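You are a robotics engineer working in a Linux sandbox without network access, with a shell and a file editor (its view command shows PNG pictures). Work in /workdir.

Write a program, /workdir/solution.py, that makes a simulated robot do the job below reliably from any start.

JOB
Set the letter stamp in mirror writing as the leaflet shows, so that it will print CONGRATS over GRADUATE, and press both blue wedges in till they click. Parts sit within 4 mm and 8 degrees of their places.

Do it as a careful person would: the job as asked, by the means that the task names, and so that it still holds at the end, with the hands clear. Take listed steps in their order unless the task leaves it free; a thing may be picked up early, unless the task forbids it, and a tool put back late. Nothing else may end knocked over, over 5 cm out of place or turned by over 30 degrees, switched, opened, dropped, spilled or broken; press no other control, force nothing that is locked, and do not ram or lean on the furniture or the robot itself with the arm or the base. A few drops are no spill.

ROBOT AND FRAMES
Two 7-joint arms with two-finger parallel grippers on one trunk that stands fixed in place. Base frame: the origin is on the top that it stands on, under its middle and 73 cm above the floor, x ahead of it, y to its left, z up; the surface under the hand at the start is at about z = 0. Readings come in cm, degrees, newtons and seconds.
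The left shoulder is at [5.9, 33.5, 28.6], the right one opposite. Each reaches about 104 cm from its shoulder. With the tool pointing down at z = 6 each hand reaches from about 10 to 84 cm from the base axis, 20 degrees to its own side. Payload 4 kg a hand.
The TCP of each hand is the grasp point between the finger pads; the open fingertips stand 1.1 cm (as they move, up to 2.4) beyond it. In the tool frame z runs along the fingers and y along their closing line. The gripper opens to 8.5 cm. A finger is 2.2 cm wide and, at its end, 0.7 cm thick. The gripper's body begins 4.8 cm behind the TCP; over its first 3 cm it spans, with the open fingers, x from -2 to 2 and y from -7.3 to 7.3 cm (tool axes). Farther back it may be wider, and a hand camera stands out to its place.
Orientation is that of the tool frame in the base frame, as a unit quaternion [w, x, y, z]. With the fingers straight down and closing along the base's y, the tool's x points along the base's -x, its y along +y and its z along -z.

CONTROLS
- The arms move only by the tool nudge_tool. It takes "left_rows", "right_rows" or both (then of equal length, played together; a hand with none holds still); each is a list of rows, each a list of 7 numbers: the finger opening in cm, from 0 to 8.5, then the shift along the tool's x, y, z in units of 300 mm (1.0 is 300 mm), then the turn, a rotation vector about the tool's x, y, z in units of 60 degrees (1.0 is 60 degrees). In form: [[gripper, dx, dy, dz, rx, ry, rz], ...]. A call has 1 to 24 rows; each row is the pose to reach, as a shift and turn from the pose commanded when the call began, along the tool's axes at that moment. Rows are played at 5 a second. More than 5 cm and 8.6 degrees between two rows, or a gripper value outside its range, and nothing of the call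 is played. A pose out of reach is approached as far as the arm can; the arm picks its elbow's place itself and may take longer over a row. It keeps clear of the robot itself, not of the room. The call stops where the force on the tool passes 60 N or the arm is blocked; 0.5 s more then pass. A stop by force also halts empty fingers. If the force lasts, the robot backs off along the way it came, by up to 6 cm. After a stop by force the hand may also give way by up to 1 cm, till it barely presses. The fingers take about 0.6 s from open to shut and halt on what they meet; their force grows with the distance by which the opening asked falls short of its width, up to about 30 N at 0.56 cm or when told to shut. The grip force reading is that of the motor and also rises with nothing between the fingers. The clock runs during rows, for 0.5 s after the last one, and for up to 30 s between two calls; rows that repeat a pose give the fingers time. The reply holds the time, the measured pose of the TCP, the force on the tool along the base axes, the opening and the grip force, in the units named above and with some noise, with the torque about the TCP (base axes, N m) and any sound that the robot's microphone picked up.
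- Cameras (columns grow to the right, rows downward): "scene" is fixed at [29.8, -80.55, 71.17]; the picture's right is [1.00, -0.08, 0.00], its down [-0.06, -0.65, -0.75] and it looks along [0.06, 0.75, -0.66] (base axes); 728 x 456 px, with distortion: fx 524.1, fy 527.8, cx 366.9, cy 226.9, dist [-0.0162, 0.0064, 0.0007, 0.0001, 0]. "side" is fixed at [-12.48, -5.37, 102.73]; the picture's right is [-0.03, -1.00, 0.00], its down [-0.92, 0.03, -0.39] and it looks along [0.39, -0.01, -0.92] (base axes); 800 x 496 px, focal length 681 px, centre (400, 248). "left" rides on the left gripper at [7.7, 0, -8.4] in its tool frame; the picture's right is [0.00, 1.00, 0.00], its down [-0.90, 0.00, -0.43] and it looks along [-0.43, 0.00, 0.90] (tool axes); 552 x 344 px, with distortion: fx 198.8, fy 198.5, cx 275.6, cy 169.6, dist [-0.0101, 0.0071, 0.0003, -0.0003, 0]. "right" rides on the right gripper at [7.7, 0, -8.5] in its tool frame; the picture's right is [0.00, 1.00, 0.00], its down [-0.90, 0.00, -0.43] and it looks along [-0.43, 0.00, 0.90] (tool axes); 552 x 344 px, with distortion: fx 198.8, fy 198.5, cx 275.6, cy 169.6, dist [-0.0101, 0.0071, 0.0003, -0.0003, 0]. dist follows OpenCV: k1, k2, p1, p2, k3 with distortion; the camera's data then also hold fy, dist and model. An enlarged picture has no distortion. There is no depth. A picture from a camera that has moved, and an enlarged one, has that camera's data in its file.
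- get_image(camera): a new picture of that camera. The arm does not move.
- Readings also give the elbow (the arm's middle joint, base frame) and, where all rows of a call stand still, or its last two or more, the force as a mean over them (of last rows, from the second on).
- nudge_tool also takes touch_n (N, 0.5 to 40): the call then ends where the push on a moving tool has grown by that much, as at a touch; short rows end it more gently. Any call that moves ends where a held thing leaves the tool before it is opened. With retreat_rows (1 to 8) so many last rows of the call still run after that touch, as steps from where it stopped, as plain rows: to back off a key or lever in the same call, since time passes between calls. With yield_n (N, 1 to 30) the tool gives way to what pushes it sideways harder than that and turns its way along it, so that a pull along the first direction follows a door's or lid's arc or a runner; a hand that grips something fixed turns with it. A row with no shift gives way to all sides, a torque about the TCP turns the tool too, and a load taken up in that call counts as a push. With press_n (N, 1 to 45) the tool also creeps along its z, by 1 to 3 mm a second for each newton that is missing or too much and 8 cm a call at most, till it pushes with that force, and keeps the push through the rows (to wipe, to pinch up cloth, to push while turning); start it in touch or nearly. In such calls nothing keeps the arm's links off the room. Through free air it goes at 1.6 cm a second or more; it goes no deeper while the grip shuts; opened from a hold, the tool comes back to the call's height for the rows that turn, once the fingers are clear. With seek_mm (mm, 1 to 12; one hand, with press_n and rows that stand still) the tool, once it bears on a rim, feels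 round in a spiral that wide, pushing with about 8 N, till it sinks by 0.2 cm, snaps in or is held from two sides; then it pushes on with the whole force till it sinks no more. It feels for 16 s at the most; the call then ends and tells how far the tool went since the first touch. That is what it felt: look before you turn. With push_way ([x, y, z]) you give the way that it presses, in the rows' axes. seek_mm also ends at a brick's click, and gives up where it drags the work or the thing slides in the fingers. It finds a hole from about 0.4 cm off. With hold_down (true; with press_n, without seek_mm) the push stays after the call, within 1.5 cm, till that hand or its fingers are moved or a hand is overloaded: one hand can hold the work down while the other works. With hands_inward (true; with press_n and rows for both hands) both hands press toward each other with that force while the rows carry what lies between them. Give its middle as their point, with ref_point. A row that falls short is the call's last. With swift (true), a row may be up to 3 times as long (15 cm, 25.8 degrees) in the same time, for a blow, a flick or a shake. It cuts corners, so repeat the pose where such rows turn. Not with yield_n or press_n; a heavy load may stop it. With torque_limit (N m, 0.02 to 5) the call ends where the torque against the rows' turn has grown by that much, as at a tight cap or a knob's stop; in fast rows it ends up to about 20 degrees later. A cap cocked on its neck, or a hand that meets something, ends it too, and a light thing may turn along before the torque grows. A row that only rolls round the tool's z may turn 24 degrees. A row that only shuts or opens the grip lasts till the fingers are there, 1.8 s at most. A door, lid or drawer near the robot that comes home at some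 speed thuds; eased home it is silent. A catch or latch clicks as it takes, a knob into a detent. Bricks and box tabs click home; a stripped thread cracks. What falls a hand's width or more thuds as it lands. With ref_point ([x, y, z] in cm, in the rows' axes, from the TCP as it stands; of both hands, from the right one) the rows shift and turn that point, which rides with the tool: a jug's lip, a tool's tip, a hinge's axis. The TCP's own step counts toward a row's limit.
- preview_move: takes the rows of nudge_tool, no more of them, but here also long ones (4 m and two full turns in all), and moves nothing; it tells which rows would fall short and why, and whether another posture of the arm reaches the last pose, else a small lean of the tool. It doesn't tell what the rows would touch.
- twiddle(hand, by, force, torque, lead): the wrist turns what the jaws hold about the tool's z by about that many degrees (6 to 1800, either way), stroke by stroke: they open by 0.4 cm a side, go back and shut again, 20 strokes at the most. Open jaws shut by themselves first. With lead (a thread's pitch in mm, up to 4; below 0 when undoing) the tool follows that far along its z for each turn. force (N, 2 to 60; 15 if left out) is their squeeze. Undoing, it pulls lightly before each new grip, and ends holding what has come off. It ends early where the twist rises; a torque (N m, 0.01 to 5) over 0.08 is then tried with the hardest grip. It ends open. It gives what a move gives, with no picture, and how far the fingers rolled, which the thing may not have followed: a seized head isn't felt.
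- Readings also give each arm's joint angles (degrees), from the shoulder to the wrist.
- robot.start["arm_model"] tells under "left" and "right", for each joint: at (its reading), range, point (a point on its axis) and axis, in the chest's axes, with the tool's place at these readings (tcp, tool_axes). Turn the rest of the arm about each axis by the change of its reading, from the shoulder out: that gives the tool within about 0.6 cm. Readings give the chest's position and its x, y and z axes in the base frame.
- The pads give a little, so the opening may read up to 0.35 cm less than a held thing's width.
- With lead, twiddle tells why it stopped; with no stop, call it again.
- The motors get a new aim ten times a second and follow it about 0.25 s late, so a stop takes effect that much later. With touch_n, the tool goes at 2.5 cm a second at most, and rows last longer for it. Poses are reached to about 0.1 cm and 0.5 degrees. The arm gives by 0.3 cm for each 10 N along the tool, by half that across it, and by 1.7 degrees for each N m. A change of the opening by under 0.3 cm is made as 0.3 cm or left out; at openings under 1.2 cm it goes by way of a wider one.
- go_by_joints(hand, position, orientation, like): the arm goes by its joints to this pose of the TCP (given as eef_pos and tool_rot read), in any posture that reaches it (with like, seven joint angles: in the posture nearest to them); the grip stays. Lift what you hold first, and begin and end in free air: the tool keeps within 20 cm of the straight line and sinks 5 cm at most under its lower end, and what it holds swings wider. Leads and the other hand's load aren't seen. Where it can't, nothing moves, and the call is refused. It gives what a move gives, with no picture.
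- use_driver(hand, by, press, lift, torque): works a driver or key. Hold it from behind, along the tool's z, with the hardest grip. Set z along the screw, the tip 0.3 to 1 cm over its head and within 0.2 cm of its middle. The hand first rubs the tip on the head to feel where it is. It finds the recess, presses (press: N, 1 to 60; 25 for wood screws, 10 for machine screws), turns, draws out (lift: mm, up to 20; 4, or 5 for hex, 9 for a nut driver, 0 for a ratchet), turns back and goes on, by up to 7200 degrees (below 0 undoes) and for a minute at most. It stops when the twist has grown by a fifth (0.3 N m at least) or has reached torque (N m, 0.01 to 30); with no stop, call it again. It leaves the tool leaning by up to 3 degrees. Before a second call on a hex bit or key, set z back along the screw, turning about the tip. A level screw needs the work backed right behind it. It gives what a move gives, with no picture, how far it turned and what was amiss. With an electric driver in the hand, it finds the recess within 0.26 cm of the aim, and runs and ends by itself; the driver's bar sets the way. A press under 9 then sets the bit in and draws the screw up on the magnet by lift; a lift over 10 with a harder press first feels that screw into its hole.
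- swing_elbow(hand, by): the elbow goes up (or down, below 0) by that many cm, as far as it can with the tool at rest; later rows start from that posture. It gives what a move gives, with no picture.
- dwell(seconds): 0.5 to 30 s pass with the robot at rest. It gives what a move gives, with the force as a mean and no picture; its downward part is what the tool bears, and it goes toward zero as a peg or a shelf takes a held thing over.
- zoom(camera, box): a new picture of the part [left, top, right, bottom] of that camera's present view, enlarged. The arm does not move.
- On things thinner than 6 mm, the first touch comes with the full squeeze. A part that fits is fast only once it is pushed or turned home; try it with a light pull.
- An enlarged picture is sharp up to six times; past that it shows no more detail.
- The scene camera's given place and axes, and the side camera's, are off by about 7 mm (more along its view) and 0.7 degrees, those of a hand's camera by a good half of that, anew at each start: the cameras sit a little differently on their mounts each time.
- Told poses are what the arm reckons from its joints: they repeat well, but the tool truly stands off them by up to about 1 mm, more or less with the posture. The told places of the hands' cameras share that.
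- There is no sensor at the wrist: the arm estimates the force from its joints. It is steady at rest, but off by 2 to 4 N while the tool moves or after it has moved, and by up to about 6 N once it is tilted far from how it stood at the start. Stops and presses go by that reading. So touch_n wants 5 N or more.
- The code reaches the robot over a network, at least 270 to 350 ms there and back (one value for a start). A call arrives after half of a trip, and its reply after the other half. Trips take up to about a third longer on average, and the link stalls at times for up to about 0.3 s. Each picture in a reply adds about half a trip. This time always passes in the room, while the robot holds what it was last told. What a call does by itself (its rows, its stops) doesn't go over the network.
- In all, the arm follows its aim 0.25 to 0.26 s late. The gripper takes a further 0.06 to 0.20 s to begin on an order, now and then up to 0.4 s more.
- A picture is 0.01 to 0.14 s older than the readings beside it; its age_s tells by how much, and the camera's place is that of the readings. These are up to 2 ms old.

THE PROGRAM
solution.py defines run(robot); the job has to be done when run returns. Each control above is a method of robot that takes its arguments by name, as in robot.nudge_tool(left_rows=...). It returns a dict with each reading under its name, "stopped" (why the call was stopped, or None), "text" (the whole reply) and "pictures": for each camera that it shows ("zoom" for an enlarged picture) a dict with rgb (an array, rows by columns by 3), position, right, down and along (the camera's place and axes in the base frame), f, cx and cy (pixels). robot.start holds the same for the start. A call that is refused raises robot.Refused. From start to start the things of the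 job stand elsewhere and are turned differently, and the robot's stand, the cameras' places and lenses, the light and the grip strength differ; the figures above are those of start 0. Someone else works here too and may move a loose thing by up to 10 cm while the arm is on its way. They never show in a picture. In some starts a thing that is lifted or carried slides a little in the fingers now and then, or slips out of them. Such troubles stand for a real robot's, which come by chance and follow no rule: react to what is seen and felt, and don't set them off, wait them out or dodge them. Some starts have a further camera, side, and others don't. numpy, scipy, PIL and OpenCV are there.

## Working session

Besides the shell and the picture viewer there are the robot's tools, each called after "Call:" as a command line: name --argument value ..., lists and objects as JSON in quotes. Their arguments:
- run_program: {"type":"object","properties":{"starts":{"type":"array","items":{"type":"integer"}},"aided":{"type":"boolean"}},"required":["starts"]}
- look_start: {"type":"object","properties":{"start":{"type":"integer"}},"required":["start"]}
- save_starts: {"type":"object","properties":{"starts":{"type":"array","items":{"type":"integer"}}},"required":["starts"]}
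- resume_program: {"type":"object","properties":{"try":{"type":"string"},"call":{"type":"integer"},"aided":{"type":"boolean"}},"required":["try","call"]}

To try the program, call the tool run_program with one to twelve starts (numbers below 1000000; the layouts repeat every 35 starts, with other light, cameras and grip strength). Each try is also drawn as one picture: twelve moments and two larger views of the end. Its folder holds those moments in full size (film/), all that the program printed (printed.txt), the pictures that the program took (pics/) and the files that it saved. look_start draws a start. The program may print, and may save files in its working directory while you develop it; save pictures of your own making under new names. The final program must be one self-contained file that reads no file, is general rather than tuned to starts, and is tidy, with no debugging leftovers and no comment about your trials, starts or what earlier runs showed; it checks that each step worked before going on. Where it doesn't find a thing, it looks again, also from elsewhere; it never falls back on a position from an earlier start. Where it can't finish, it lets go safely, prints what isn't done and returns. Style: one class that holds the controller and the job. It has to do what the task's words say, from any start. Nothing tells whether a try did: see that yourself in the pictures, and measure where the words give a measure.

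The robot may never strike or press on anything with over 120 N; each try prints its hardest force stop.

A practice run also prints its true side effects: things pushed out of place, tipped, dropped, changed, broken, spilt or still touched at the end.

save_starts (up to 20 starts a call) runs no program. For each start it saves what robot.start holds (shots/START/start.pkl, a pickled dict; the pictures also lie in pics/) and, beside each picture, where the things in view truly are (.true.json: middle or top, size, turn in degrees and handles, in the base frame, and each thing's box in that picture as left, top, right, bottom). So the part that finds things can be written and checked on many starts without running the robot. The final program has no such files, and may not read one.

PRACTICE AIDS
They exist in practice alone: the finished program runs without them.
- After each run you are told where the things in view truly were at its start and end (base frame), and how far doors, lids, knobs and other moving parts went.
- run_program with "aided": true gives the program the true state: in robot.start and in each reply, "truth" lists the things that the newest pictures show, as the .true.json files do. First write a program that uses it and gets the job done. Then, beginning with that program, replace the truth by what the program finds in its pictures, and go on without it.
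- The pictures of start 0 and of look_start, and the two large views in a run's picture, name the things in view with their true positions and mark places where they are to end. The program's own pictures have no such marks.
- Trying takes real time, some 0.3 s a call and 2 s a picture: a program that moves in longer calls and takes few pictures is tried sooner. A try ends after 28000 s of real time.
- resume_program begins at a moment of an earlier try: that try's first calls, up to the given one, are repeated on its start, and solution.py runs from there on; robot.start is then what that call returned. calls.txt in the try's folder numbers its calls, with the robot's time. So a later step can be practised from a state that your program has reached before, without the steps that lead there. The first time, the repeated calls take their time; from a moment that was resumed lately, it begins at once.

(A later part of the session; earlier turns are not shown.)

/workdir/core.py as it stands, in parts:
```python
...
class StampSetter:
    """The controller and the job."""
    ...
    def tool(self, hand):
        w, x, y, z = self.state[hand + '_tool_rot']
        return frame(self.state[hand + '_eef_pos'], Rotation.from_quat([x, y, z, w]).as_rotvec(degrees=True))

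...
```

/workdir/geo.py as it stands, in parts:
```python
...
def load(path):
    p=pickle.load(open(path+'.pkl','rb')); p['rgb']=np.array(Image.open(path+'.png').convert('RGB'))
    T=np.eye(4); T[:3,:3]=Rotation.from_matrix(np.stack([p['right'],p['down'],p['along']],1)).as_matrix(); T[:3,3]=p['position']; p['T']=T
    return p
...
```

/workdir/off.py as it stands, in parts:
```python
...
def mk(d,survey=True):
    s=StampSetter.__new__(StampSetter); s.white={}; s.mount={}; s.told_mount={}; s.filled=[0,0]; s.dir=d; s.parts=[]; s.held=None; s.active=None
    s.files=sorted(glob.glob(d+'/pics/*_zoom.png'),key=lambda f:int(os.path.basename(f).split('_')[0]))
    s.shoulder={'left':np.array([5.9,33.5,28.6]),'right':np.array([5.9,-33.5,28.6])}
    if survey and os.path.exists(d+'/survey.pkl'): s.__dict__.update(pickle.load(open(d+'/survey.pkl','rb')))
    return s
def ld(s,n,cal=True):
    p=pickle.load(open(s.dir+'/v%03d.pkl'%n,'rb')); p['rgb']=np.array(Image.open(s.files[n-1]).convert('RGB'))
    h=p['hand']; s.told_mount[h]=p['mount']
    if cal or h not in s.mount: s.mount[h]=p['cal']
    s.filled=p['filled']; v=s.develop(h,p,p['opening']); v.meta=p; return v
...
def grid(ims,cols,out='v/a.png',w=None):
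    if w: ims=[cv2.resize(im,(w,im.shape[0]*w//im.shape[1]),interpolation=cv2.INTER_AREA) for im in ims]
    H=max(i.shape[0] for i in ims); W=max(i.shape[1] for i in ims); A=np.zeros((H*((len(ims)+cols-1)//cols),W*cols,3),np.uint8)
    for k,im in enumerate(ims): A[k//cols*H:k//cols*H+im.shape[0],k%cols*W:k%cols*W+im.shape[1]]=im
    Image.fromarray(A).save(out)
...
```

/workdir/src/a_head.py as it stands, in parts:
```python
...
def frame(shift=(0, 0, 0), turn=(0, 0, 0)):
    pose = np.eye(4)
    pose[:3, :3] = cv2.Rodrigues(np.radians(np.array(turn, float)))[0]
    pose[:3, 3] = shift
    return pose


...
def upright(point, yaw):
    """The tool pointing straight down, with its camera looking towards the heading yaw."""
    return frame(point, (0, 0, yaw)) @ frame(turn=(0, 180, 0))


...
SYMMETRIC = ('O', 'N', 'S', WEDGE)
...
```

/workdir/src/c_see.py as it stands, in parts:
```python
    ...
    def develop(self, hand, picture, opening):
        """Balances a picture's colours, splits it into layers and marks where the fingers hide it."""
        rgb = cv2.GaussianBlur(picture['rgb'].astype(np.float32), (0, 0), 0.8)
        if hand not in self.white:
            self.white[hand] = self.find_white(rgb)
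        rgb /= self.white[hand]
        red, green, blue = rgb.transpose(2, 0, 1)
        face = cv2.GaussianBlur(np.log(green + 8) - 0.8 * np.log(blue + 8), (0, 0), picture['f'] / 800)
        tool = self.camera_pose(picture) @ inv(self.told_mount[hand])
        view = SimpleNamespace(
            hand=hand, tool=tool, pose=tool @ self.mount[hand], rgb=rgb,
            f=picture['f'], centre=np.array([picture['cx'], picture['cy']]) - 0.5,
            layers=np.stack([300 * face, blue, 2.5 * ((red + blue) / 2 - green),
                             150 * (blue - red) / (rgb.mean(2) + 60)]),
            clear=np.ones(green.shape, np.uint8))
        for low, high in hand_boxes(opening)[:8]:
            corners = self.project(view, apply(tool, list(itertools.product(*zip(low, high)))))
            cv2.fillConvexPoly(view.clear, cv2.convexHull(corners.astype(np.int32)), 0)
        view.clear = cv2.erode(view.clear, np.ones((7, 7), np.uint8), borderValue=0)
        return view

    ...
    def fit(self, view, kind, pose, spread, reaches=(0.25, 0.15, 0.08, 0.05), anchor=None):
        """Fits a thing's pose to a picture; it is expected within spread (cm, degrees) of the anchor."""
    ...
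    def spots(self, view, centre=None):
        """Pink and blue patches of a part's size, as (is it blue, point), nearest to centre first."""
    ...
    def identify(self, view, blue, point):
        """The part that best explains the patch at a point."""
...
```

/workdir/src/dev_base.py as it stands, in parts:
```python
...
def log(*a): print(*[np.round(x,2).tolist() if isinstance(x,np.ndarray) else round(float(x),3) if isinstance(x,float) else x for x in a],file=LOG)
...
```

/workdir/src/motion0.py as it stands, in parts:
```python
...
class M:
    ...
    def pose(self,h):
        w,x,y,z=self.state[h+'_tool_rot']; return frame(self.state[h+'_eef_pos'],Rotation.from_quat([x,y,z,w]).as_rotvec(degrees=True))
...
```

View /workdir/start0/pics/000_scene.png

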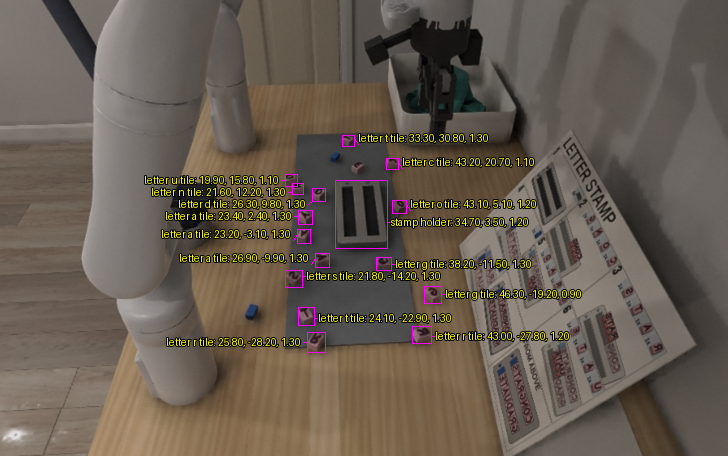

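View /workdir/start0/pics/000_side.png

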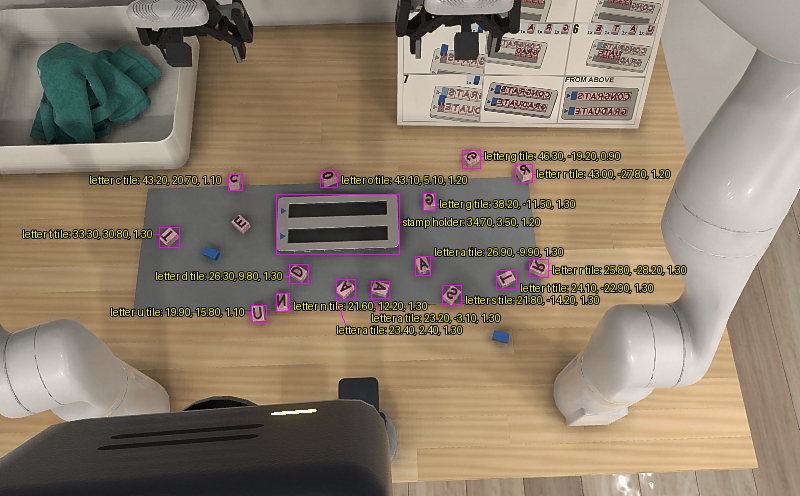

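```bash
cd /workdir && ls runs/011_start0 | head -20; grep -v '^view' runs/011_start0/log.txt | sed -n '95,175p' | cut -c1-260
```

```text
calls.txt
film
film.png
log.txt
pics
printed.txt
solution.py
survey.pkl
v001.pkl
v002.pkl
v003.pkl
v004.pkl
v005.pkl
v006.pkl
v007.pkl
v008.pkl
v009.pkl
v010.pkl
v011.pkl
v012.pkl
FILL 0 O t 160.2
PLAN direct left O [43.04, 5.11, 0.91, 3.51, 16.52, 25.79] s0.90 v1.00 cost 0.105 grip [-0.3, 0.0, 2.53, 0.0, -0.0, 180.0] open 3.3 1.4s
play left 11 True t 164.7 at [44.87, 5.0, 7.89] err [-0.0, 0.02, 0.02, -0.29, 0.1, -0.04] F [-0.1, -1.1, -0.2] w 3.28 None  [49.0, 50.0, 34.0, 83.0, -34.0, 73.0, -32.0]
identify O [43.03, 5.09, 0.92, 4.11, 16.54, 26.27] s0.89 v1.00
play left 2 True t 166.8 at [44.12, 4.95, 5.33] err [0.03, 0.0, -0.0, -0.17, -0.11, -0.17] F [0.6, -0.5, -1.1] w 3.28 None 
play left 5 True t 168.6 at [43.54, 5.0, 3.39] err [0.05, -0.03, 0.02, -0.14, -0.22, -0.17] F [0.7, -0.1, -1.2] w 3.28 None {'touch_n': 10} [50.0, 54.0, 34.0, 86.0, -37.0, 68.0, -30.0]
play left 2 True t 170.1 at [43.57, 4.98, 3.43] err [0.06, -0.01, -0.03, -0.14, -0.22, -0.17] F [1.0, -0.3, -0.9] w 2.4 None 
play left 2 True t 171.3 at [43.55, 4.99, 6.44] err [0.05, -0.02, -0.03, -0.17, -0.11, -0.17] F [-0.1, -1.0, -1.9] w 2.4 None 
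play left 17 True t 175.9 at [36.94, -1.61, 7.39] err [0.02, -0.01, 0.02, -0.16, -0.05, -0.11] F [1.2, -0.3, -0.8] w 2.4 None  [54.0, 38.0, 9.0, 101.0, -9.0, 42.0, 49.0]
grip [0.05, -0.02, -0.03, -0.37, 0.42, 0.01] 0.832 None
holder True [-0.0, -0.09, -0.05, -0.07, -0.23, -0.01] 0.958 0.497
play left 1 True t 177.8 at [36.85, -1.24, 6.15] err [-0.02, 0.0, 0.04, 0.2, 0.11, -0.29] F [-0.2, -0.8, 0.5] w 2.4 None 
play left 1 True t 178.8 at [36.8, -1.26, 5.25] err [-0.0, 0.05, 0.04, 0.19, 0.11, -0.13] F [0.4, -0.7, 0.5] w 2.4 None 
play left 1 True t 179.8 at [36.94, -1.31, 5.29] err [0.05, -0.05, 0.03, 0.19, 0.11, -0.13] F [1.7, -1.5, 0.9] w 2.4 None 
play left 1 True t 180.8 at [36.82, -1.26, 5.36] err [0.03, 0.0, -0.04, 0.19, 0.11, -0.13] F [-0.8, -2.0, -0.8] w 2.4 None 
play left 3 True t 182.2 at [36.88, -1.28, 4.67] err [0.05, -0.06, -0.0, 0.19, 0.11, -0.13] F [2.0, -1.7, 0.6] w 2.4 None 
play left 2 True t 183.4 at [36.94, -1.55, 4.47] err [0.04, -0.05, -0.01, 0.19, 0.11, -0.13] F [0.3, -0.8, 1.3] w 2.4 None 
play left 2 True t 184.8 at [36.94, -1.54, 4.46] err [0.03, -0.05, 0.0, 0.19, 0.11, -0.13] F [0.6, -1.1, 0.4] w 2.99 None 
play left 3 True t 186.2 at [36.94, -1.47, 9.0] err [0.0, -0.07, -0.04, 0.19, 0.11, -0.13] F [-0.1, -0.4, -0.5] w 2.99 None 
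is_set True O [0.2, 0.03, 0.28, -0.27, -2.39, -0.28] 0.83
DONE O 31.994
FILL 0 N t 186.2
play left 21 True t 193.7 at [21.98, 57.91, 24.98] err [-0.02, 0.09, 0.02, -0.23, 0.12, 0.21] F [0.4, -0.9, 0.4] w 2.99 None  [-1.0, 2.0, 59.0, 117.0, -2.0, 62.0, 65.0]
PLAN direct right N [21.45, 12.24, 0.73, -0.59, -0.34, 91.92] s0.91 v1.00 cost 0.363 grip [-0.3, 0.0, 2.53, 0.0, -0.0, 0.0] open 3.3 6.7s
play right 25 True t 201.6 at [21.31, 12.45, 7.71] err [-0.1, -0.06, 0.04, -0.05, -0.33, 0.13] F [1.3, -2.2, 0.9] w 3.25 None  [58.0, 41.0, -21.0, 97.0, 20.0, 46.0, 3.0]
identify N [21.61, 12.15, 1.15, -0.1, 0.51, 92.13] s0.90 v1.00
play right 2 True t 204.4 at [21.51, 12.42, 5.73] err [-0.05, -0.11, -0.06, 0.14, 0.15, 0.02] F [1.2, -0.8, 0.2] w 3.25 None 
play right 4 True t 206.0 at [21.5, 12.42, 3.7] err [-0.04, -0.11, -0.03, 0.06, 0.07, 0.02] F [0.3, -0.6, 1.5] w 3.25 None {'touch_n': 10}
play right 2 True t 207.4 at [21.51, 12.43, 3.73] err [-0.03, -0.1, -0.06, 0.14, 0.15, 0.02] F [0.3, -0.5, 1.7] w 2.4 None 
play right 2 True t 208.6 at [21.5, 12.45, 6.81] err [-0.01, -0.11, -0.14, 0.14, 0.15, 0.02] F [1.2, -0.4, -0.6] w 2.4 None 
play right 5 True t 210.4 at [36.86, 0.15, 7.46] err [-0.09, 0.02, -0.03, 0.17, 0.04, -0.12] F [1.8, -0.4, 0.2] w 2.4 None  [32.0, 39.0, -22.0, 102.0, 20.0, 43.0, 25.0]
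grip [-0.13, -0.07, -0.06, 0.38, -1.18, 0.07] 0.374 None
holder True [-0.0, 0.1, 0.16, 0.07, 0.05, 0.01] 1.0 0.766
play right 1 True t 212.3 at [36.99, 0.39, 6.53] err [0.08, -0.04, -0.1, 0.02, -0.06, -0.18] F [1.1, -2.9, -1.3] w 2.4 None 
play right 1 True t 213.3 at [36.91, 0.32, 5.53] err [0.02, -0.12, -0.0, 0.1, -0.14, -0.18] F [2.3, -0.7, -1.4] w 2.4 None 
play right 1 True t 214.3 at [37.08, 0.3, 5.55] err [0.01, -0.04, -0.03, 0.02, -0.06, -0.18] F [0.9, -1.1, -0.8] w 2.4 None 
play right 3 True t 215.7 at [37.01, 0.26, 4.92] err [-0.03, -0.11, -0.05, 0.1, -0.14, -0.18] F [-0.2, 0.9, 0.7] w 2.4 None 
play right 2 True t 216.9 at [36.99, 0.13, 4.84] err [0.08, -0.02, -0.14, 0.02, -0.06, -0.18] F [-0.8, 0.6, 1.3] w 2.4 None 
play right 2 True t 218.5 at [36.92, 0.08, 4.76] err [0.03, -0.09, -0.06, 0.02, -0.06, -0.18] F [1.2, 0.9, 1.8] w 2.99 None 
play right 3 True t 219.9 at [36.98, -0.01, 9.26] err [0.02, -0.06, -0.06, 0.02, -0.06, -0.18] F [1.3, 0.0, 0.6] w 2.99 None 
is_set True N [-0.07, -0.03, 0.03, -0.58, -0.21, 0.57] 0.807
DONE N 39.78
FILL 0 G t 219.9
PLAN direct right G [38.17, -11.6, 0.94, -1.04, 0.62, -87.59] s0.90 v1.00 cost 0.099 grip [-0.3, 0.0, 2.53, 0.0, -0.0, 0.0] open 3.3 1.7s
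play right 3 True t 223.0 at [38.21, -11.23, 8.05] err [0.04, -0.08, -0.08, -0.09, 0.26, -0.03] F [0.6, -0.1, 0.5] w 3.28 None 
identify G [38.16, -11.53, 1.1, -0.59, -0.0, -87.67] s0.92 v1.00
play right 2 True t 225.0 at [38.04, -11.16, 5.64] err [0.05, -0.14, -0.01, 0.19, 0.14, -0.1] F [0.9, -1.2, 1.3] w 3.28 None 
play right 4 True t 226.6 at [38.12, -11.21, 3.68] err [0.01, -0.05, -0.05, 0.19, 0.14, -0.1] F [2.0, -0.6, 0.8] w 3.28 None {'touch_n': 10}
play right 2 True t 227.9 at [38.15, -11.22, 3.68] err [-0.0, -0.02, -0.05, 0.11, 0.22, -0.1] F [1.7, -0.6, 0.8] w 2.4 None 
play right 2 True t 229.2 at [38.08, -11.25, 6.69] err [-0.03, -0.09, -0.06, 0.11, 0.22, -0.1] F [1.4, -2.5, -0.6] w 2.4 None 
play right 4 True t 231.5 at [36.94, 2.05, 7.67] err [-0.04, -0.0, -0.06, -0.0, 0.07, 0.05] F [-0.4, -1.1, -0.5] w 2.4 None 
grip [-0.08, -0.07, -0.03, 0.64, -1.15, 0.02] 0.389 None
holder True [0.04, 0.0, 0.02, 0.07, 0.07, -0.02] 1.0 0.788
play right 1 True t 234.2 at [37.04, 2.22, 6.52] err [0.06, -0.0, -0.08, -0.16, -0.1, -0.16] F [1.6, -2.2, -0.4] w 2.4 None 
play right 1 True t 235.2 at [36.95, 2.23, 5.63] err [0.07, -0.09, -0.09, -0.24, -0.02, -0.16] F [0.2, 0.0, 0.1] w 2.4 None 
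play right 1 True t 236.2 at [37.1, 2.11, 5.47] err [-0.01, -0.0, 0.0, -0.17, -0.1, -0.0] F [1.5, 0.6, 1.0] w 2.4 None 
play right 1 True t 237.2 at [37.0, 2.23, 5.59] err [0.07, -0.06, -0.07, -0.24, -0.02, -0.16] F [1.8, 0.7, 1.3] w 2.4 None 
play right 3 True t 238.6 at [37.0, 2.25, 4.92] err [0.09, -0.06, -0.05, -0.08, -0.18, -0.16] F [2.1, 0.3, 2.8] w 2.4 None 
play right 2 True t 239.8 at [36.99, 2.0, 4.79] err [0.09, -0.02, -0.08, -0.17, -0.1, -0.0] F [3.3, 1.6, 2.6] w 2.4 None 
play right 2 True t 241.2 at [36.98, 1.97, 4.7] err [0.06, -0.02, 0.01, 0.16, -0.1, -0.16] F [1.6, 1.1, 0.7] w 2.99 None 
play right 3 True t 242.6 at [37.07, 1.81, 9.31] err [-0.02, 0.01, -0.1, -0.0, 0.06, -0.16] F [2.2, -0.7, 0.0] w 2.99 None 
is_set True G [-0.08, -0.0, -0.01, -1.82, -0.23, -0.72] 0.852
DONE G 30.257
FILL 0 R t 242.6
play right 20 True t 248.3 at [21.99, -57.99, 25.12] err [-0.01, -0.01, -0.12, 0.23, 0.01, -0.09] F [1.5, -1.2, 0.8] w 2.99 None  [-51.0, 2.0, 7.0, 115.0, -0.0, 63.0, 61.0]
PLAN direct left R [25.69, -28.47, 0.83, 0.84, -1.38, 151.19] s0.81 v1.00 cost 0.477 grip [-0.3, 0.0, 2.53, 0.0, -0.0, 0.0] open 3.3 5.3s
play left 41 True t 260.7 at [25.98, -28.74, 7.84] err [-0.03, -0.01, 0.02, -0.03, -0.18, -0.09] F [0.5, 0.9, 0.9] w 3.28 None  [70.0, 60.0, -6.0, 51.0, 5.0, 70.0, -46.0]
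PLAN direct left R [43.05, -27.94, 0.75, -9.7, 15.79, -68.28] s0.92 v1.00 cost 1.478 grip [-1.52, 0.0, 2.65, -37.42, 0.0, 176.07] open 3.3 1.0s
play left 8 True t 264.5 at [44.01, -24.78, 7.95] err [0.01, -0.04, 0.01, -0.01, 0.25, 0.06] F [-1.2, -1.4, 1.0] w 3.28 None  [36.0, 60.0, -27.0, 62.0, 4.0, 50.0, 15.0]
identify R [42.95, -27.86, 1.1, -8.41, 12.76, -68.12] s0.98 v1.00
play left 2 True t 266.4 at [43.28, -25.76, 5.66] err [0.07, -0.02, 0.01, 0.16, -0.1, -0.14] F [0.2, 0.2, -0.4] w 3.28 None 
play left 4 True t 268.0 at [43.05, -26.47, 3.78] err [-0.01, 0.02, 0.03, 0.16, -0.1, -0.14] F [-0.7, -0.8, 0.5] w 3.28 None {'touch_n': 10}
play left 2 True t 269.6 at [43.06, -26.46, 3.8] err [-0.0, 0.01, 0.01, 0.16, -0.1, -0.14] F [-0.8, -0.5, 0.6] w 2.4 None 
play left 2 True t 270.8 at [43.09, -26.45, 6.86] err [0.02, -0.01, -0.05, 0.16, -0.1, -0.14] F [0.9, -0.8, -1.0] w 2.4 None 
play left 8 True t 274.0 at [36.95, 5.01, 7.66] err [0.04, -0.01, 0.01, 0.18, 0.09, -0.02] F [0.8, -2.4, -0.5] w 2.4 None  [-3.0, 39.0, -42.0, 124.0, 17.0, 13.0, 46.0]
grip [-0.02, 0.01, -0.02, 0.17, 5.67, 0.98] 0.8 None
holder True [0.02, -0.13, -0.15, 0.05, -0.19, 0.03] 0.983 0.616
play left 1 True t 276.1 at [36.82, 5.41, 6.12] err [0.09, 0.01, 0.08, 0.17, 0.07, -0.02] F [1.3, -1.2, 0.1] w 2.4 None 
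play left 1 True t 277.3 at [36.85, 5.42, 5.21] err [0.07, -0.02, 0.08, 0.09, -0.01, -0.04] F [-0.9, -1.7, 0.7] w 2.4 None 
play left 3 True t 279.4 at [36.91, 5.48, 4.64] err [0.06, -0.08, -0.02, 0.35, 0.09, -0.05] F [0.9, -1.1, 0.6] w 2.4 None 
play left 2 True t 280.6 at [36.91, 5.43, 4.64] err [-0.02, 0.02, -0.28, 0.42, -0.19, -0.03] F [-0.8, 3.0, 6.5] w 2.4 None 
```

```bash
cd /workdir && grep -B1 '^grip' runs/011_start0/log.txt | grep -v '^--' | paste - - | cut -c1-120; cat > t.py <<'E'
from off import *
s=mk('runs/011_start0')
import re
L=open('runs/011_start0/log.txt').read().split('\n')
ns=[int(L[i-1].split()[1]) for i,l in enumerate(L) if l.startswith('grip')]
ims=[]
for n in ns:
    v=ld(s,n); im=v.meta['rgb'].astype(float); ims.append(np.clip(255*(im/np.percentile(im,99))**0.7,0,255).astype(np.uint8))
grid(ims,3,w=460)
E
python3 t.py
```

```text
view 51 left f 1191.9	grip [-0.01, 0.01, -0.02, -0.39, -0.63, 0.21] 0.619 None
view 55 left f 1185.4	grip [0.05, -0.02, -0.03, -0.37, 0.42, 0.01] 0.832 None
view 59 right f 1190.8	grip [-0.13, -0.07, -0.06, 0.38, -1.18, 0.07] 0.374 None
view 63 right f 1190.8	grip [-0.08, -0.07, -0.03, 0.64, -1.15, 0.02] 0.389 None
view 68 left f 1191.9	grip [-0.02, 0.01, -0.02, 0.17, 5.67, 0.98] 0.8 None
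view 72 left f 1191.9	grip [0.03, -0.01, -0.01, 0.27, 0.16, -0.45] 0.833 None
view 76 left f 1191.9	grip [0.05, -0.01, -0.04, 0.1, 0.3, -0.05] 0.864 None
view 80 left f 1183.7	grip [0.01, -0.01, 0.0, 0.13, 0.53, 0.07] 0.781 None
view 84 left f 1191.9	grip [0.02, -0.01, -0.01, 0.02, 0.13, 0.01] 0.908 None
```

View /workdir/v/a.png

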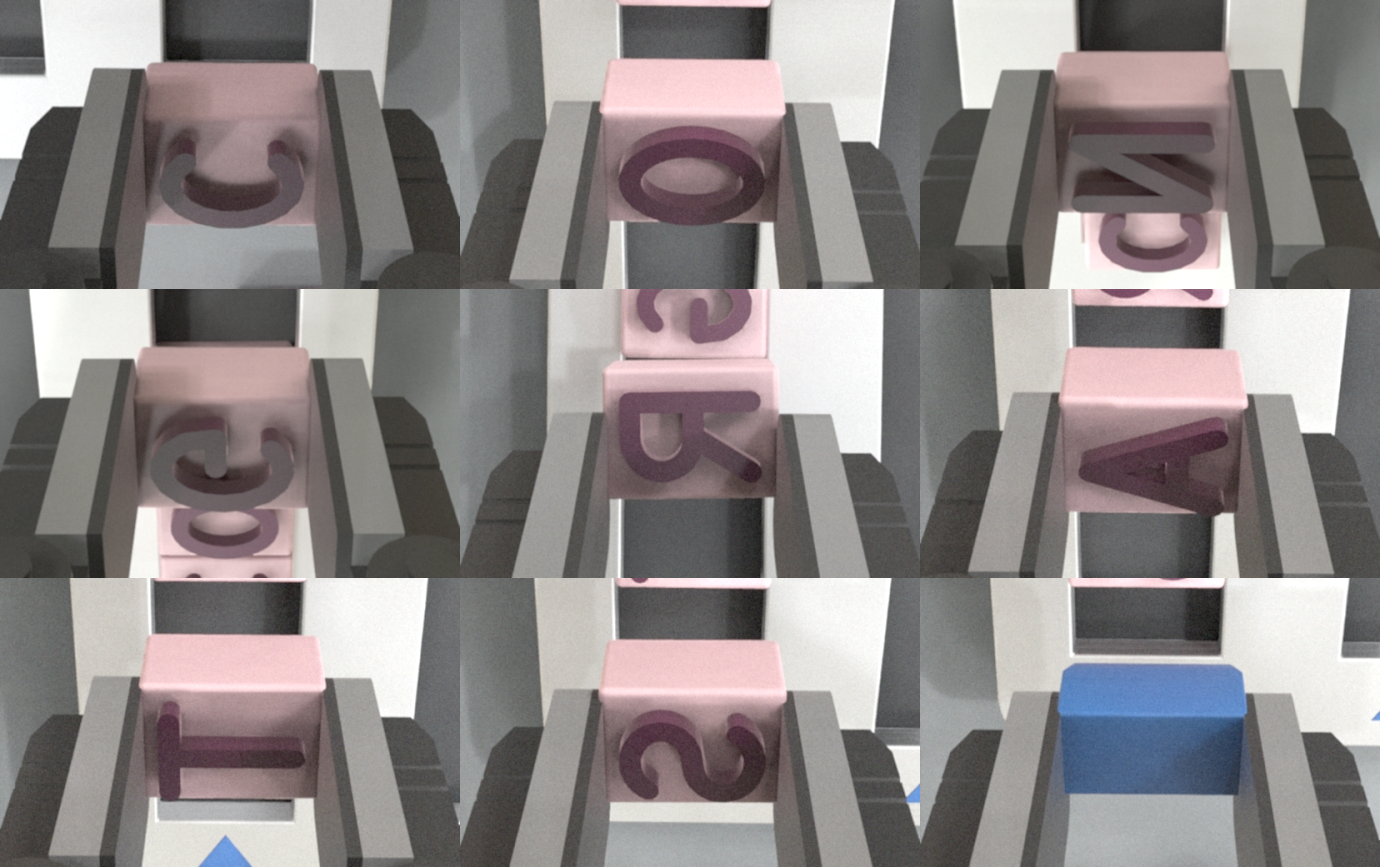

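```bash
cd /workdir && cat t_see.py; cat > t.py <<'E'
from off import *
s=mk('runs/011_start0')
ims=[]
for n in (51,59,63,72):
    v=ld(s,n); r,g,b=np.log(v.rgb.transpose(2,0,1)+8)
    for L in (g-.8*b, r+.6*g-1.6*b, r+g-1.8*b):
        L=cv2.GaussianBlur(L,(0,0),1.5); m=np.median(L[150:230,220:330]); ims.append(cv2.cvtColor(np.uint8(np.clip(128+(L-m)*400,0,255)),cv2.COLOR_GRAY2RGB)[40:300,130:420])
    ims.append(np.uint8(np.clip(v.rgb*2,0,255))[40:300,130:420])
grid(ims,4)
E
python3 t.py
```

```text
import sys,pickle,time,glob,os
from PIL import Image
src=open('src/a_head.py').read()+'class S:\n'+open('src/c_see.py').read()
exec(src)
def mk():
    s=S(); s.white={}; s.mount={}; s.told_mount={}; s.filled=[0,0]; return s
def ld(s,path):
    p=pickle.load(open(path+'.pkl','rb')); p['rgb']=np.array(Image.open(path+'.png').convert('RGB'))
    h=p['hand']; s.told_mount[h]=p['mount']; s.mount.setdefault(h,p['mount']); return s.develop(h,p,p['opening'])
def draw(s,v,t):
    im=np.clip(v.rgb,0,255).astype(np.uint8).copy(); f=s.find_edges(v,t.kind,t.pose,.12)
    for u,w in zip(s.project(v,apply(t.pose,f.points)),f.weight): cv2.circle(im,(int(u[0]+.5),int(u[1]+.5)),0,(0,255,0) if w>.5 else (255,0,0),-1)
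    return im
if __name__=='__main__':
  for st in (1,5,11,20,24,26):
    d=f'runs/008_start{st}/'; s=mk(); tr=pickle.load(open(d+'truth.pkl','rb')); tr=tr if isinstance(tr,list) else tr['things']
    if st==1: print(tr[1])
    for n in ('left1','right1'):
        v=ld(s,d+n); t0=time.time(); h=s.match_holder(v); print(st,n,'holder',np.round(twist(h.pose),1),round(h.score,2),round(h.seen,2),round(s.triangles(v,h.pose),2),tr[0]['centre'],tr[0].get('yaw'),len(s.spots(v)),'%.1fs'%(time.time()-t0))
    out=[]
    for f in sorted(glob.glob(d+'*1_*.png')):
        i=int(f.split('_')[-1][:-4])
        if i==0: continue
        v=ld(s,f[:-4]); t0=time.time(); sp=s.spots(v,np.r_[tr[i]['centre'][:2],1])
        if not sp: out.append('none'); continue
        t=s.identify(v,*sp[0]); yaw=np.degrees(np.arctan2(t.pose[1,0],t.pose[0,0]))
        e=(yaw-tr[i]['yaw']+180)%360-180
        if t.kind in SYMMETRIC: e=(e+90)%180-90
        out.append('%s/%s %.2f %.0f'%(t.kind,tr[i]['name'].split()[1],t.score,e))
    print('   ',' | '.join(out),'%.2fs'%(time.time()-t0))
```

View /workdir/v/a.png

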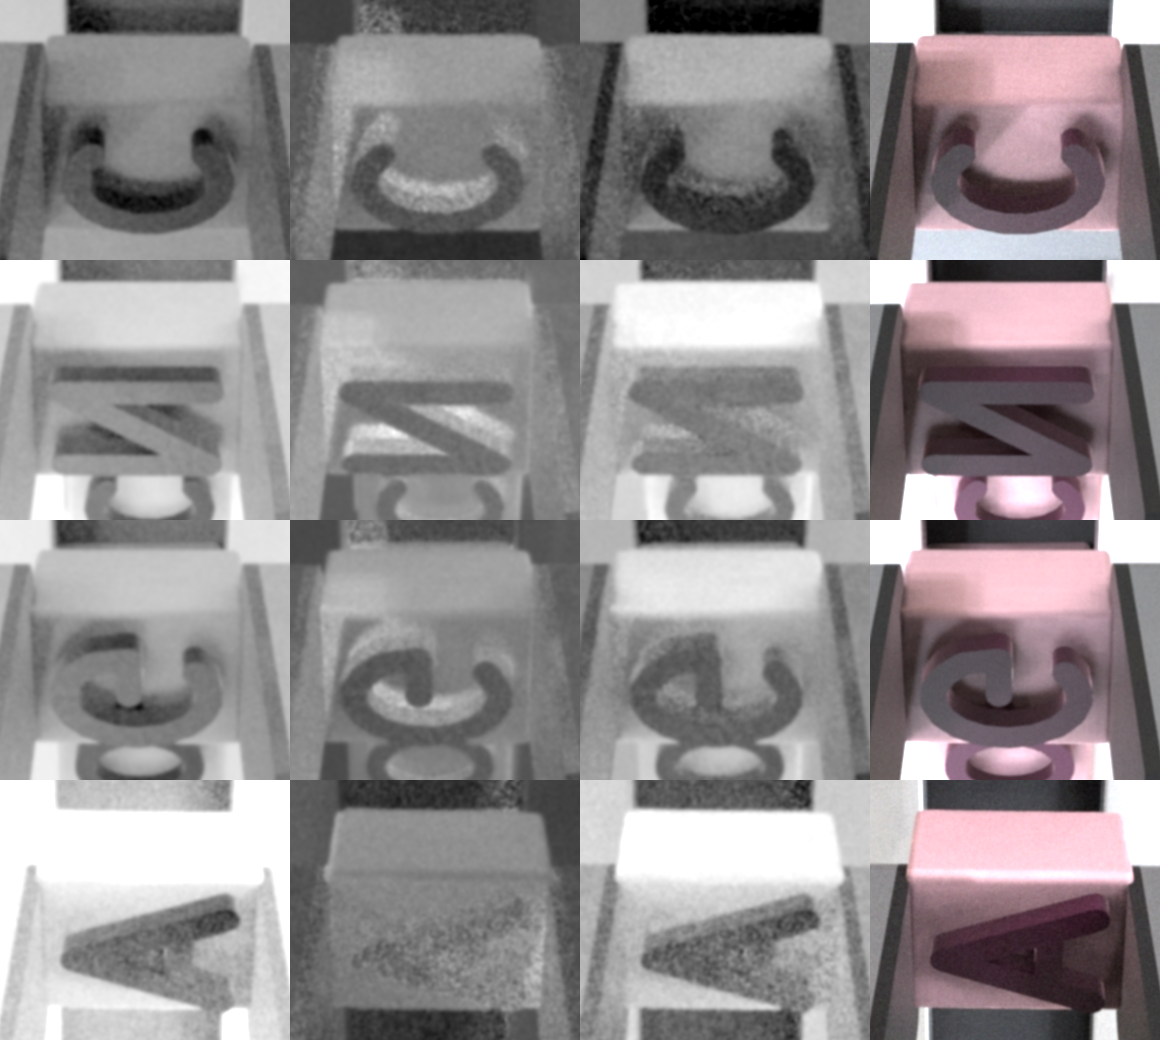

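```bash
cd /workdir && cat > t.py <<'E'
import sys,re
import t_see as T
from t_see import *
a=float(sys.argv[1])
src=open('src/a_head.py').read()+'class S:\n'+open('src/c_see.py').read().replace("np.log(green + 8) - 0.8 * np.log(blue + 8)",f"{a}*np.log(red+8)+np.log(green + 8) - (0.8+{a}) * np.log(blue + 8)")
exec(src,T.__dict__)
sc=[];bad=0
for st in (1,5,11,20,24,26):
    d=f'runs/008_start{st}/'; s=T.mk(); tr=pickle.load(open(d+'truth.pkl','rb')); tr=tr if isinstance(tr,list) else tr['things']
    for n in ('left1','right1'): ld(s,d+n)
    for f in sorted(glob.glob(d+'*1_*.png')):
        i=int(f.split('_')[-1][:-4])
        if i==0: continue
        v=ld(s,f[:-4]); sp=s.spots(v,np.r_[tr[i]['centre'][:2],1])
        if not sp: continue
        t=s.identify(v,*sp[0]); yaw=np.degrees(np.arctan2(t.pose[1,0],t.pose[0,0]))
        e=(yaw-tr[i]['yaw']+180)%360-180
        if t.kind in SYMMETRIC: e=(e+90)%180-90
        sc.append(t.score); bad+=t.kind.lower()!=tr[i]['name'].split()[1] or abs(e)>8
print(a,len(sc),'bad',bad,np.round(np.percentile(sc,[0,3,10,25,50]),2))
import off
exec(src,off.__dict__); off.StampSetter.develop=off.S.develop
s=off.mk('runs/011_start0'); out=[]
for n,k,yaw in ((51,'C',0),(55,'O',180),(59,'N',0),(63,'G',0),(72,'A',180)):
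    v=off.ld(s,n); out.append(max(s.fit(v,k,v.tool@inv(frame((-.3+dx,0,2.53))@upright((0,0,0),yaw)),(.3,.1,.1,1,5,1)).score for dx in(-.2,0,.2) for yaw in (0,180)))
print(np.round(out,2))
E
(python3 t.py 0 & python3 t.py 0.5; wait; python3 t.py 0.8 & python3 t.py 1.2; wait)
```

```text
0.5 89 bad 0 [0.44 0.69 0.82 0.87 0.91]
[0.75 0.82 0.52 0.56 0.82]
0.0 89 bad 0 [0.45 0.68 0.8  0.87 0.91]
[0.62 0.83 0.57 0.4  0.83]
1.2 89 bad 0 [0.42 0.63 0.75 0.82 0.87]
[0.78 0.75 0.71 0.69 0.78]
0.8 89 bad 0 [0.42 0.68 0.81 0.86 0.91]
[0.79 0.8  0.61 0.66 0.81]
```

```bash
cd /workdir && cat runs/013_start0/printed.txt | cut -c1-400 | tail -22; grep -h 'DONE\|SURVEY' runs/011_start0/log.txt; tail -32 runs/011_start0/log.txt | cut -c1-220
```

```text
clock: 383.0
left_eef_pos: [36.85, 11.05, 5.43]
left_tool_rot: [0.001, -0.705, 0.709, -0.001]
left_wrist_force: [0.0, -1.4, 0.0]
left_wrist_torque: [0.46, 0.08, 0.15]
left_grip_width: 0.0
left_grip_force: 24.4
left_joint angles: [19.1, 35.2, -22.5, 118.1, 25.5, 31.1, 30.3]
left_elbow: [28.9, 25.72, 63.1]
right_eef_pos: [22.1, -5
8 [ 0.07  0.04  0.09  0.22 -0.32 -0.27] [-0.4, -2.7, 7.1] None ["left joints allow a turn about the tool's z of: [190.0, -290.0]"] ["left joints allow a turn about the tool's z of", 'pictures']
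12 [ 0.1   0.04  0.07  0.06 -0.15 -0.27] [-1.6, -1.8, 12.3] None ["left joints allow a turn about the tool's z of: [190.0, -290.0]"] ["left joints allow a turn about the tool's z of", 'pictures']
16 [ 0.09  0.04 -0.01  0.22 -0.32 -0.11] [-0.7, -1.3, 16.2] None ["left joints allow a turn about the tool's z of: [190.0, -290.0]", 'heard: snap'] ["left joints allow a turn about the tool's z of", 'heard', 'pictures']
20 [ 0.09  0.03 -0.01  0.06 -0.15 -0.27] [-2.9, -0.4, 21.7] None ["left joints allow a turn about the tool's z of: [190.0, -290.0]"] ["left joints allow a turn about the tool's z of", 'pictures']
26 [ 0.11  0.06 -0.02  0.3  -0.23 -0.27] [-2.2, 0.0, 25.9] None ["left joints allow a turn about the tool's z of: [190.0, -290.0]"] ["left joints allow a turn about the tool's z of", 'pictures']
32 [ 0.12  0.09 -0.03  0.38 -0.32 -0.36] [-3.5, 1.1, 33.2] None ["left joints allow a turn about the tool's z of: [190.0, -290.0]"] ["left joints allow a turn about the tool's z of", 'pictures']
40 [ 0.17  0.1  -0.03  0.38 -0.32 -0.36] [-4.7, 2.0, 40.2] None ["left joints allow a turn about the tool's z of: [190.0, -290.0]"] ["left joints allow a turn about the tool's z of", 'pictures']
SURVEY AAACDEGGGNORRSTTTUww 0.456
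DONE C 29.903
DONE O 31.994
DONE N 39.78
DONE G 30.257
DONE R 48.545
DONE A 27.671
DONE T 26.789
DONE S 28.63
play left 3 True t 348.6 at [36.87, 9.57, 4.69] err [0.05, -0.09, -0.02, 0.11, -0.17, -0.23] F [-0.4, -1.6, 0.0] w 2.4 None 
play left 2 True t 349.8 at [36.93, 9.36, 4.55] err [0.02, -0.05, -0.02, 0.11, -0.17, -0.23] F [-1.2, -0.5, -0.4] w 2.4 None 
play left 2 True t 351.2 at [36.92, 9.35, 4.56] err [0.03, -0.04, -0.03, 0.11, -0.17, -0.23] F [-1.2, -0.3, -0.5] w 2.99 None 
play left 3 True t 353.3 at [36.85, 9.39, 8.96] err [0.04, 0.02, 0.07, 0.11, -0.17, -0.23] F [-1.1, -0.7, -1.1] w 2.99 None 
view 82 left f 1185.4
is_set True S [0.12, 0.01, 0.12, -1.3, -2.64, -0.24] 0.802
DONE S 28.63
FILL 0 wedge t 353.3
PLAN direct left wedge [14.82, -21.32, 0.68, 6.67, -4.34, 162.04] s0.88 v1.00 cost 0.117 grip [-0.5, 0.0, 2.53, 0.0, -0.0, 180.0] open 3.3 1.5s
play left 11 True t 357.9 at [14.91, -21.68, 7.68] err [0.07, 0.04, 0.06, 0.3, 0.02, -0.06] F [1.0, 1.0, 0.4] w 3.28 None  [77.0, 49.0, -4.0, 75.0, -0.0, 61.0, -62.0]
view 83 left f 1005.6
identify wedge [14.78, -21.31, 0.5, 9.97, -1.96, 162.93] s0.95 v1.00
play left 2 True t 359.8 at [14.8, -21.33, 5.02] err [-0.03, -0.02, 0.04, -0.11, -0.05, 0.05] F [2.0, -0.4, 0.7] w 3.28 None 
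play left 5 True t 361.7 at [14.61, -21.26, 3.02] err [0.02, -0.02, 0.05, -0.09, 0.06, 0.05] F [-0.4, 0.4, 1.7] w 3.28 None {'touch_n': 10} [74.0, 52.0, -6.0, 79.0, -2.0, 52.0, -60.0]
play left 2 True t 363.1 at [14.62, -21.27, 3.05] err [0.03, -0.01, 0.02, -0.09, 0.06, 0.05] F [-0.3, 0.3, 1.9] w 2.4 None 
play left 2 True t 364.3 at [14.65, -21.31, 6.12] err [0.06, 0.02, -0.06, -0.09, 0.06, 0.05] F [0.3, 0.1, -1.7] w 2.4 None 
play left 11 True t 367.3 at [36.79, 11.15, 7.43] err [-0.01, 0.04, -0.0, -0.02, 0.04, -0.09] F [1.1, -1.5, -0.7] w 2.4 None  [18.0, 33.0, -24.0, 117.0, 23.0, 34.0, 32.0]
view 84 left f 1191.9
grip [0.02, -0.01, -0.01, 0.02, 0.13, 0.01] 0.908 None
view 85 left f 199.3
holder True [0.04, 0.01, 0.0, -0.08, 0.12, -0.04] 0.953 0.64
play left 1 True t 369.4 at [36.81, 11.09, 6.16] err [0.03, 0.04, 0.07, 0.0, -0.05, -0.22] F [0.8, -1.3, 1.1] w 2.4 None 
play left 1 True t 370.4 at [36.8, 11.12, 5.31] err [-0.0, 0.06, 0.02, 0.0, -0.05, -0.22] F [1.7, -1.0, 0.0] w 2.4 None 
play left 1 True t 371.4 at [36.93, 11.1, 5.28] err [0.02, -0.04, 0.07, 0.0, -0.05, -0.22] F [-0.8, -1.2, 1.3] w 2.4 None 
play left 1 True t 372.4 at [36.8, 11.13, 5.41] err [0.0, 0.04, -0.03, 0.0, -0.05, -0.22] F [0.2, -1.0, 0.4] w 2.4 None 
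play left 1 True t 373.4 at [36.89, 11.12, 5.32] err [0.0, -0.01, 0.01, 0.0, -0.05, -0.22] F [0.9, -1.4, -1.7] w 2.4 None 
play left 3 True t 374.8 at [36.9, 11.12, 4.61] err [0.0, -0.02, 0.07, 0.0, -0.05, -0.22] F [1.7, -0.9, -0.3] w 2.4 None 
play left 1 True t 375.7 at [36.88, 11.12, 4.53] err [-0.0, 0.02, -0.03, 0.0, -0.05, -0.22] F [0.4, -0.9, 0.7] w 2.4 None 
play left 2 True t 377.1 at [36.89, 11.12, 4.53] err [-0.0, 0.01, -0.03, 0.0, -0.05, -0.22] F [0.5, -1.0, 0.7] w 2.99 None 
play left 3 True t 378.5 at [36.89, 11.16, 9.02] err [-0.04, 0.0, -0.02, 0.0, -0.05, -0.22] F [1.2, -1.4, -0.7] w 2.99 None 
view 86 left f 1191.9
is_set False wedge [-0.2, -0.04, 0.02, -4.11, 7.65, -0.65] 0.727
```

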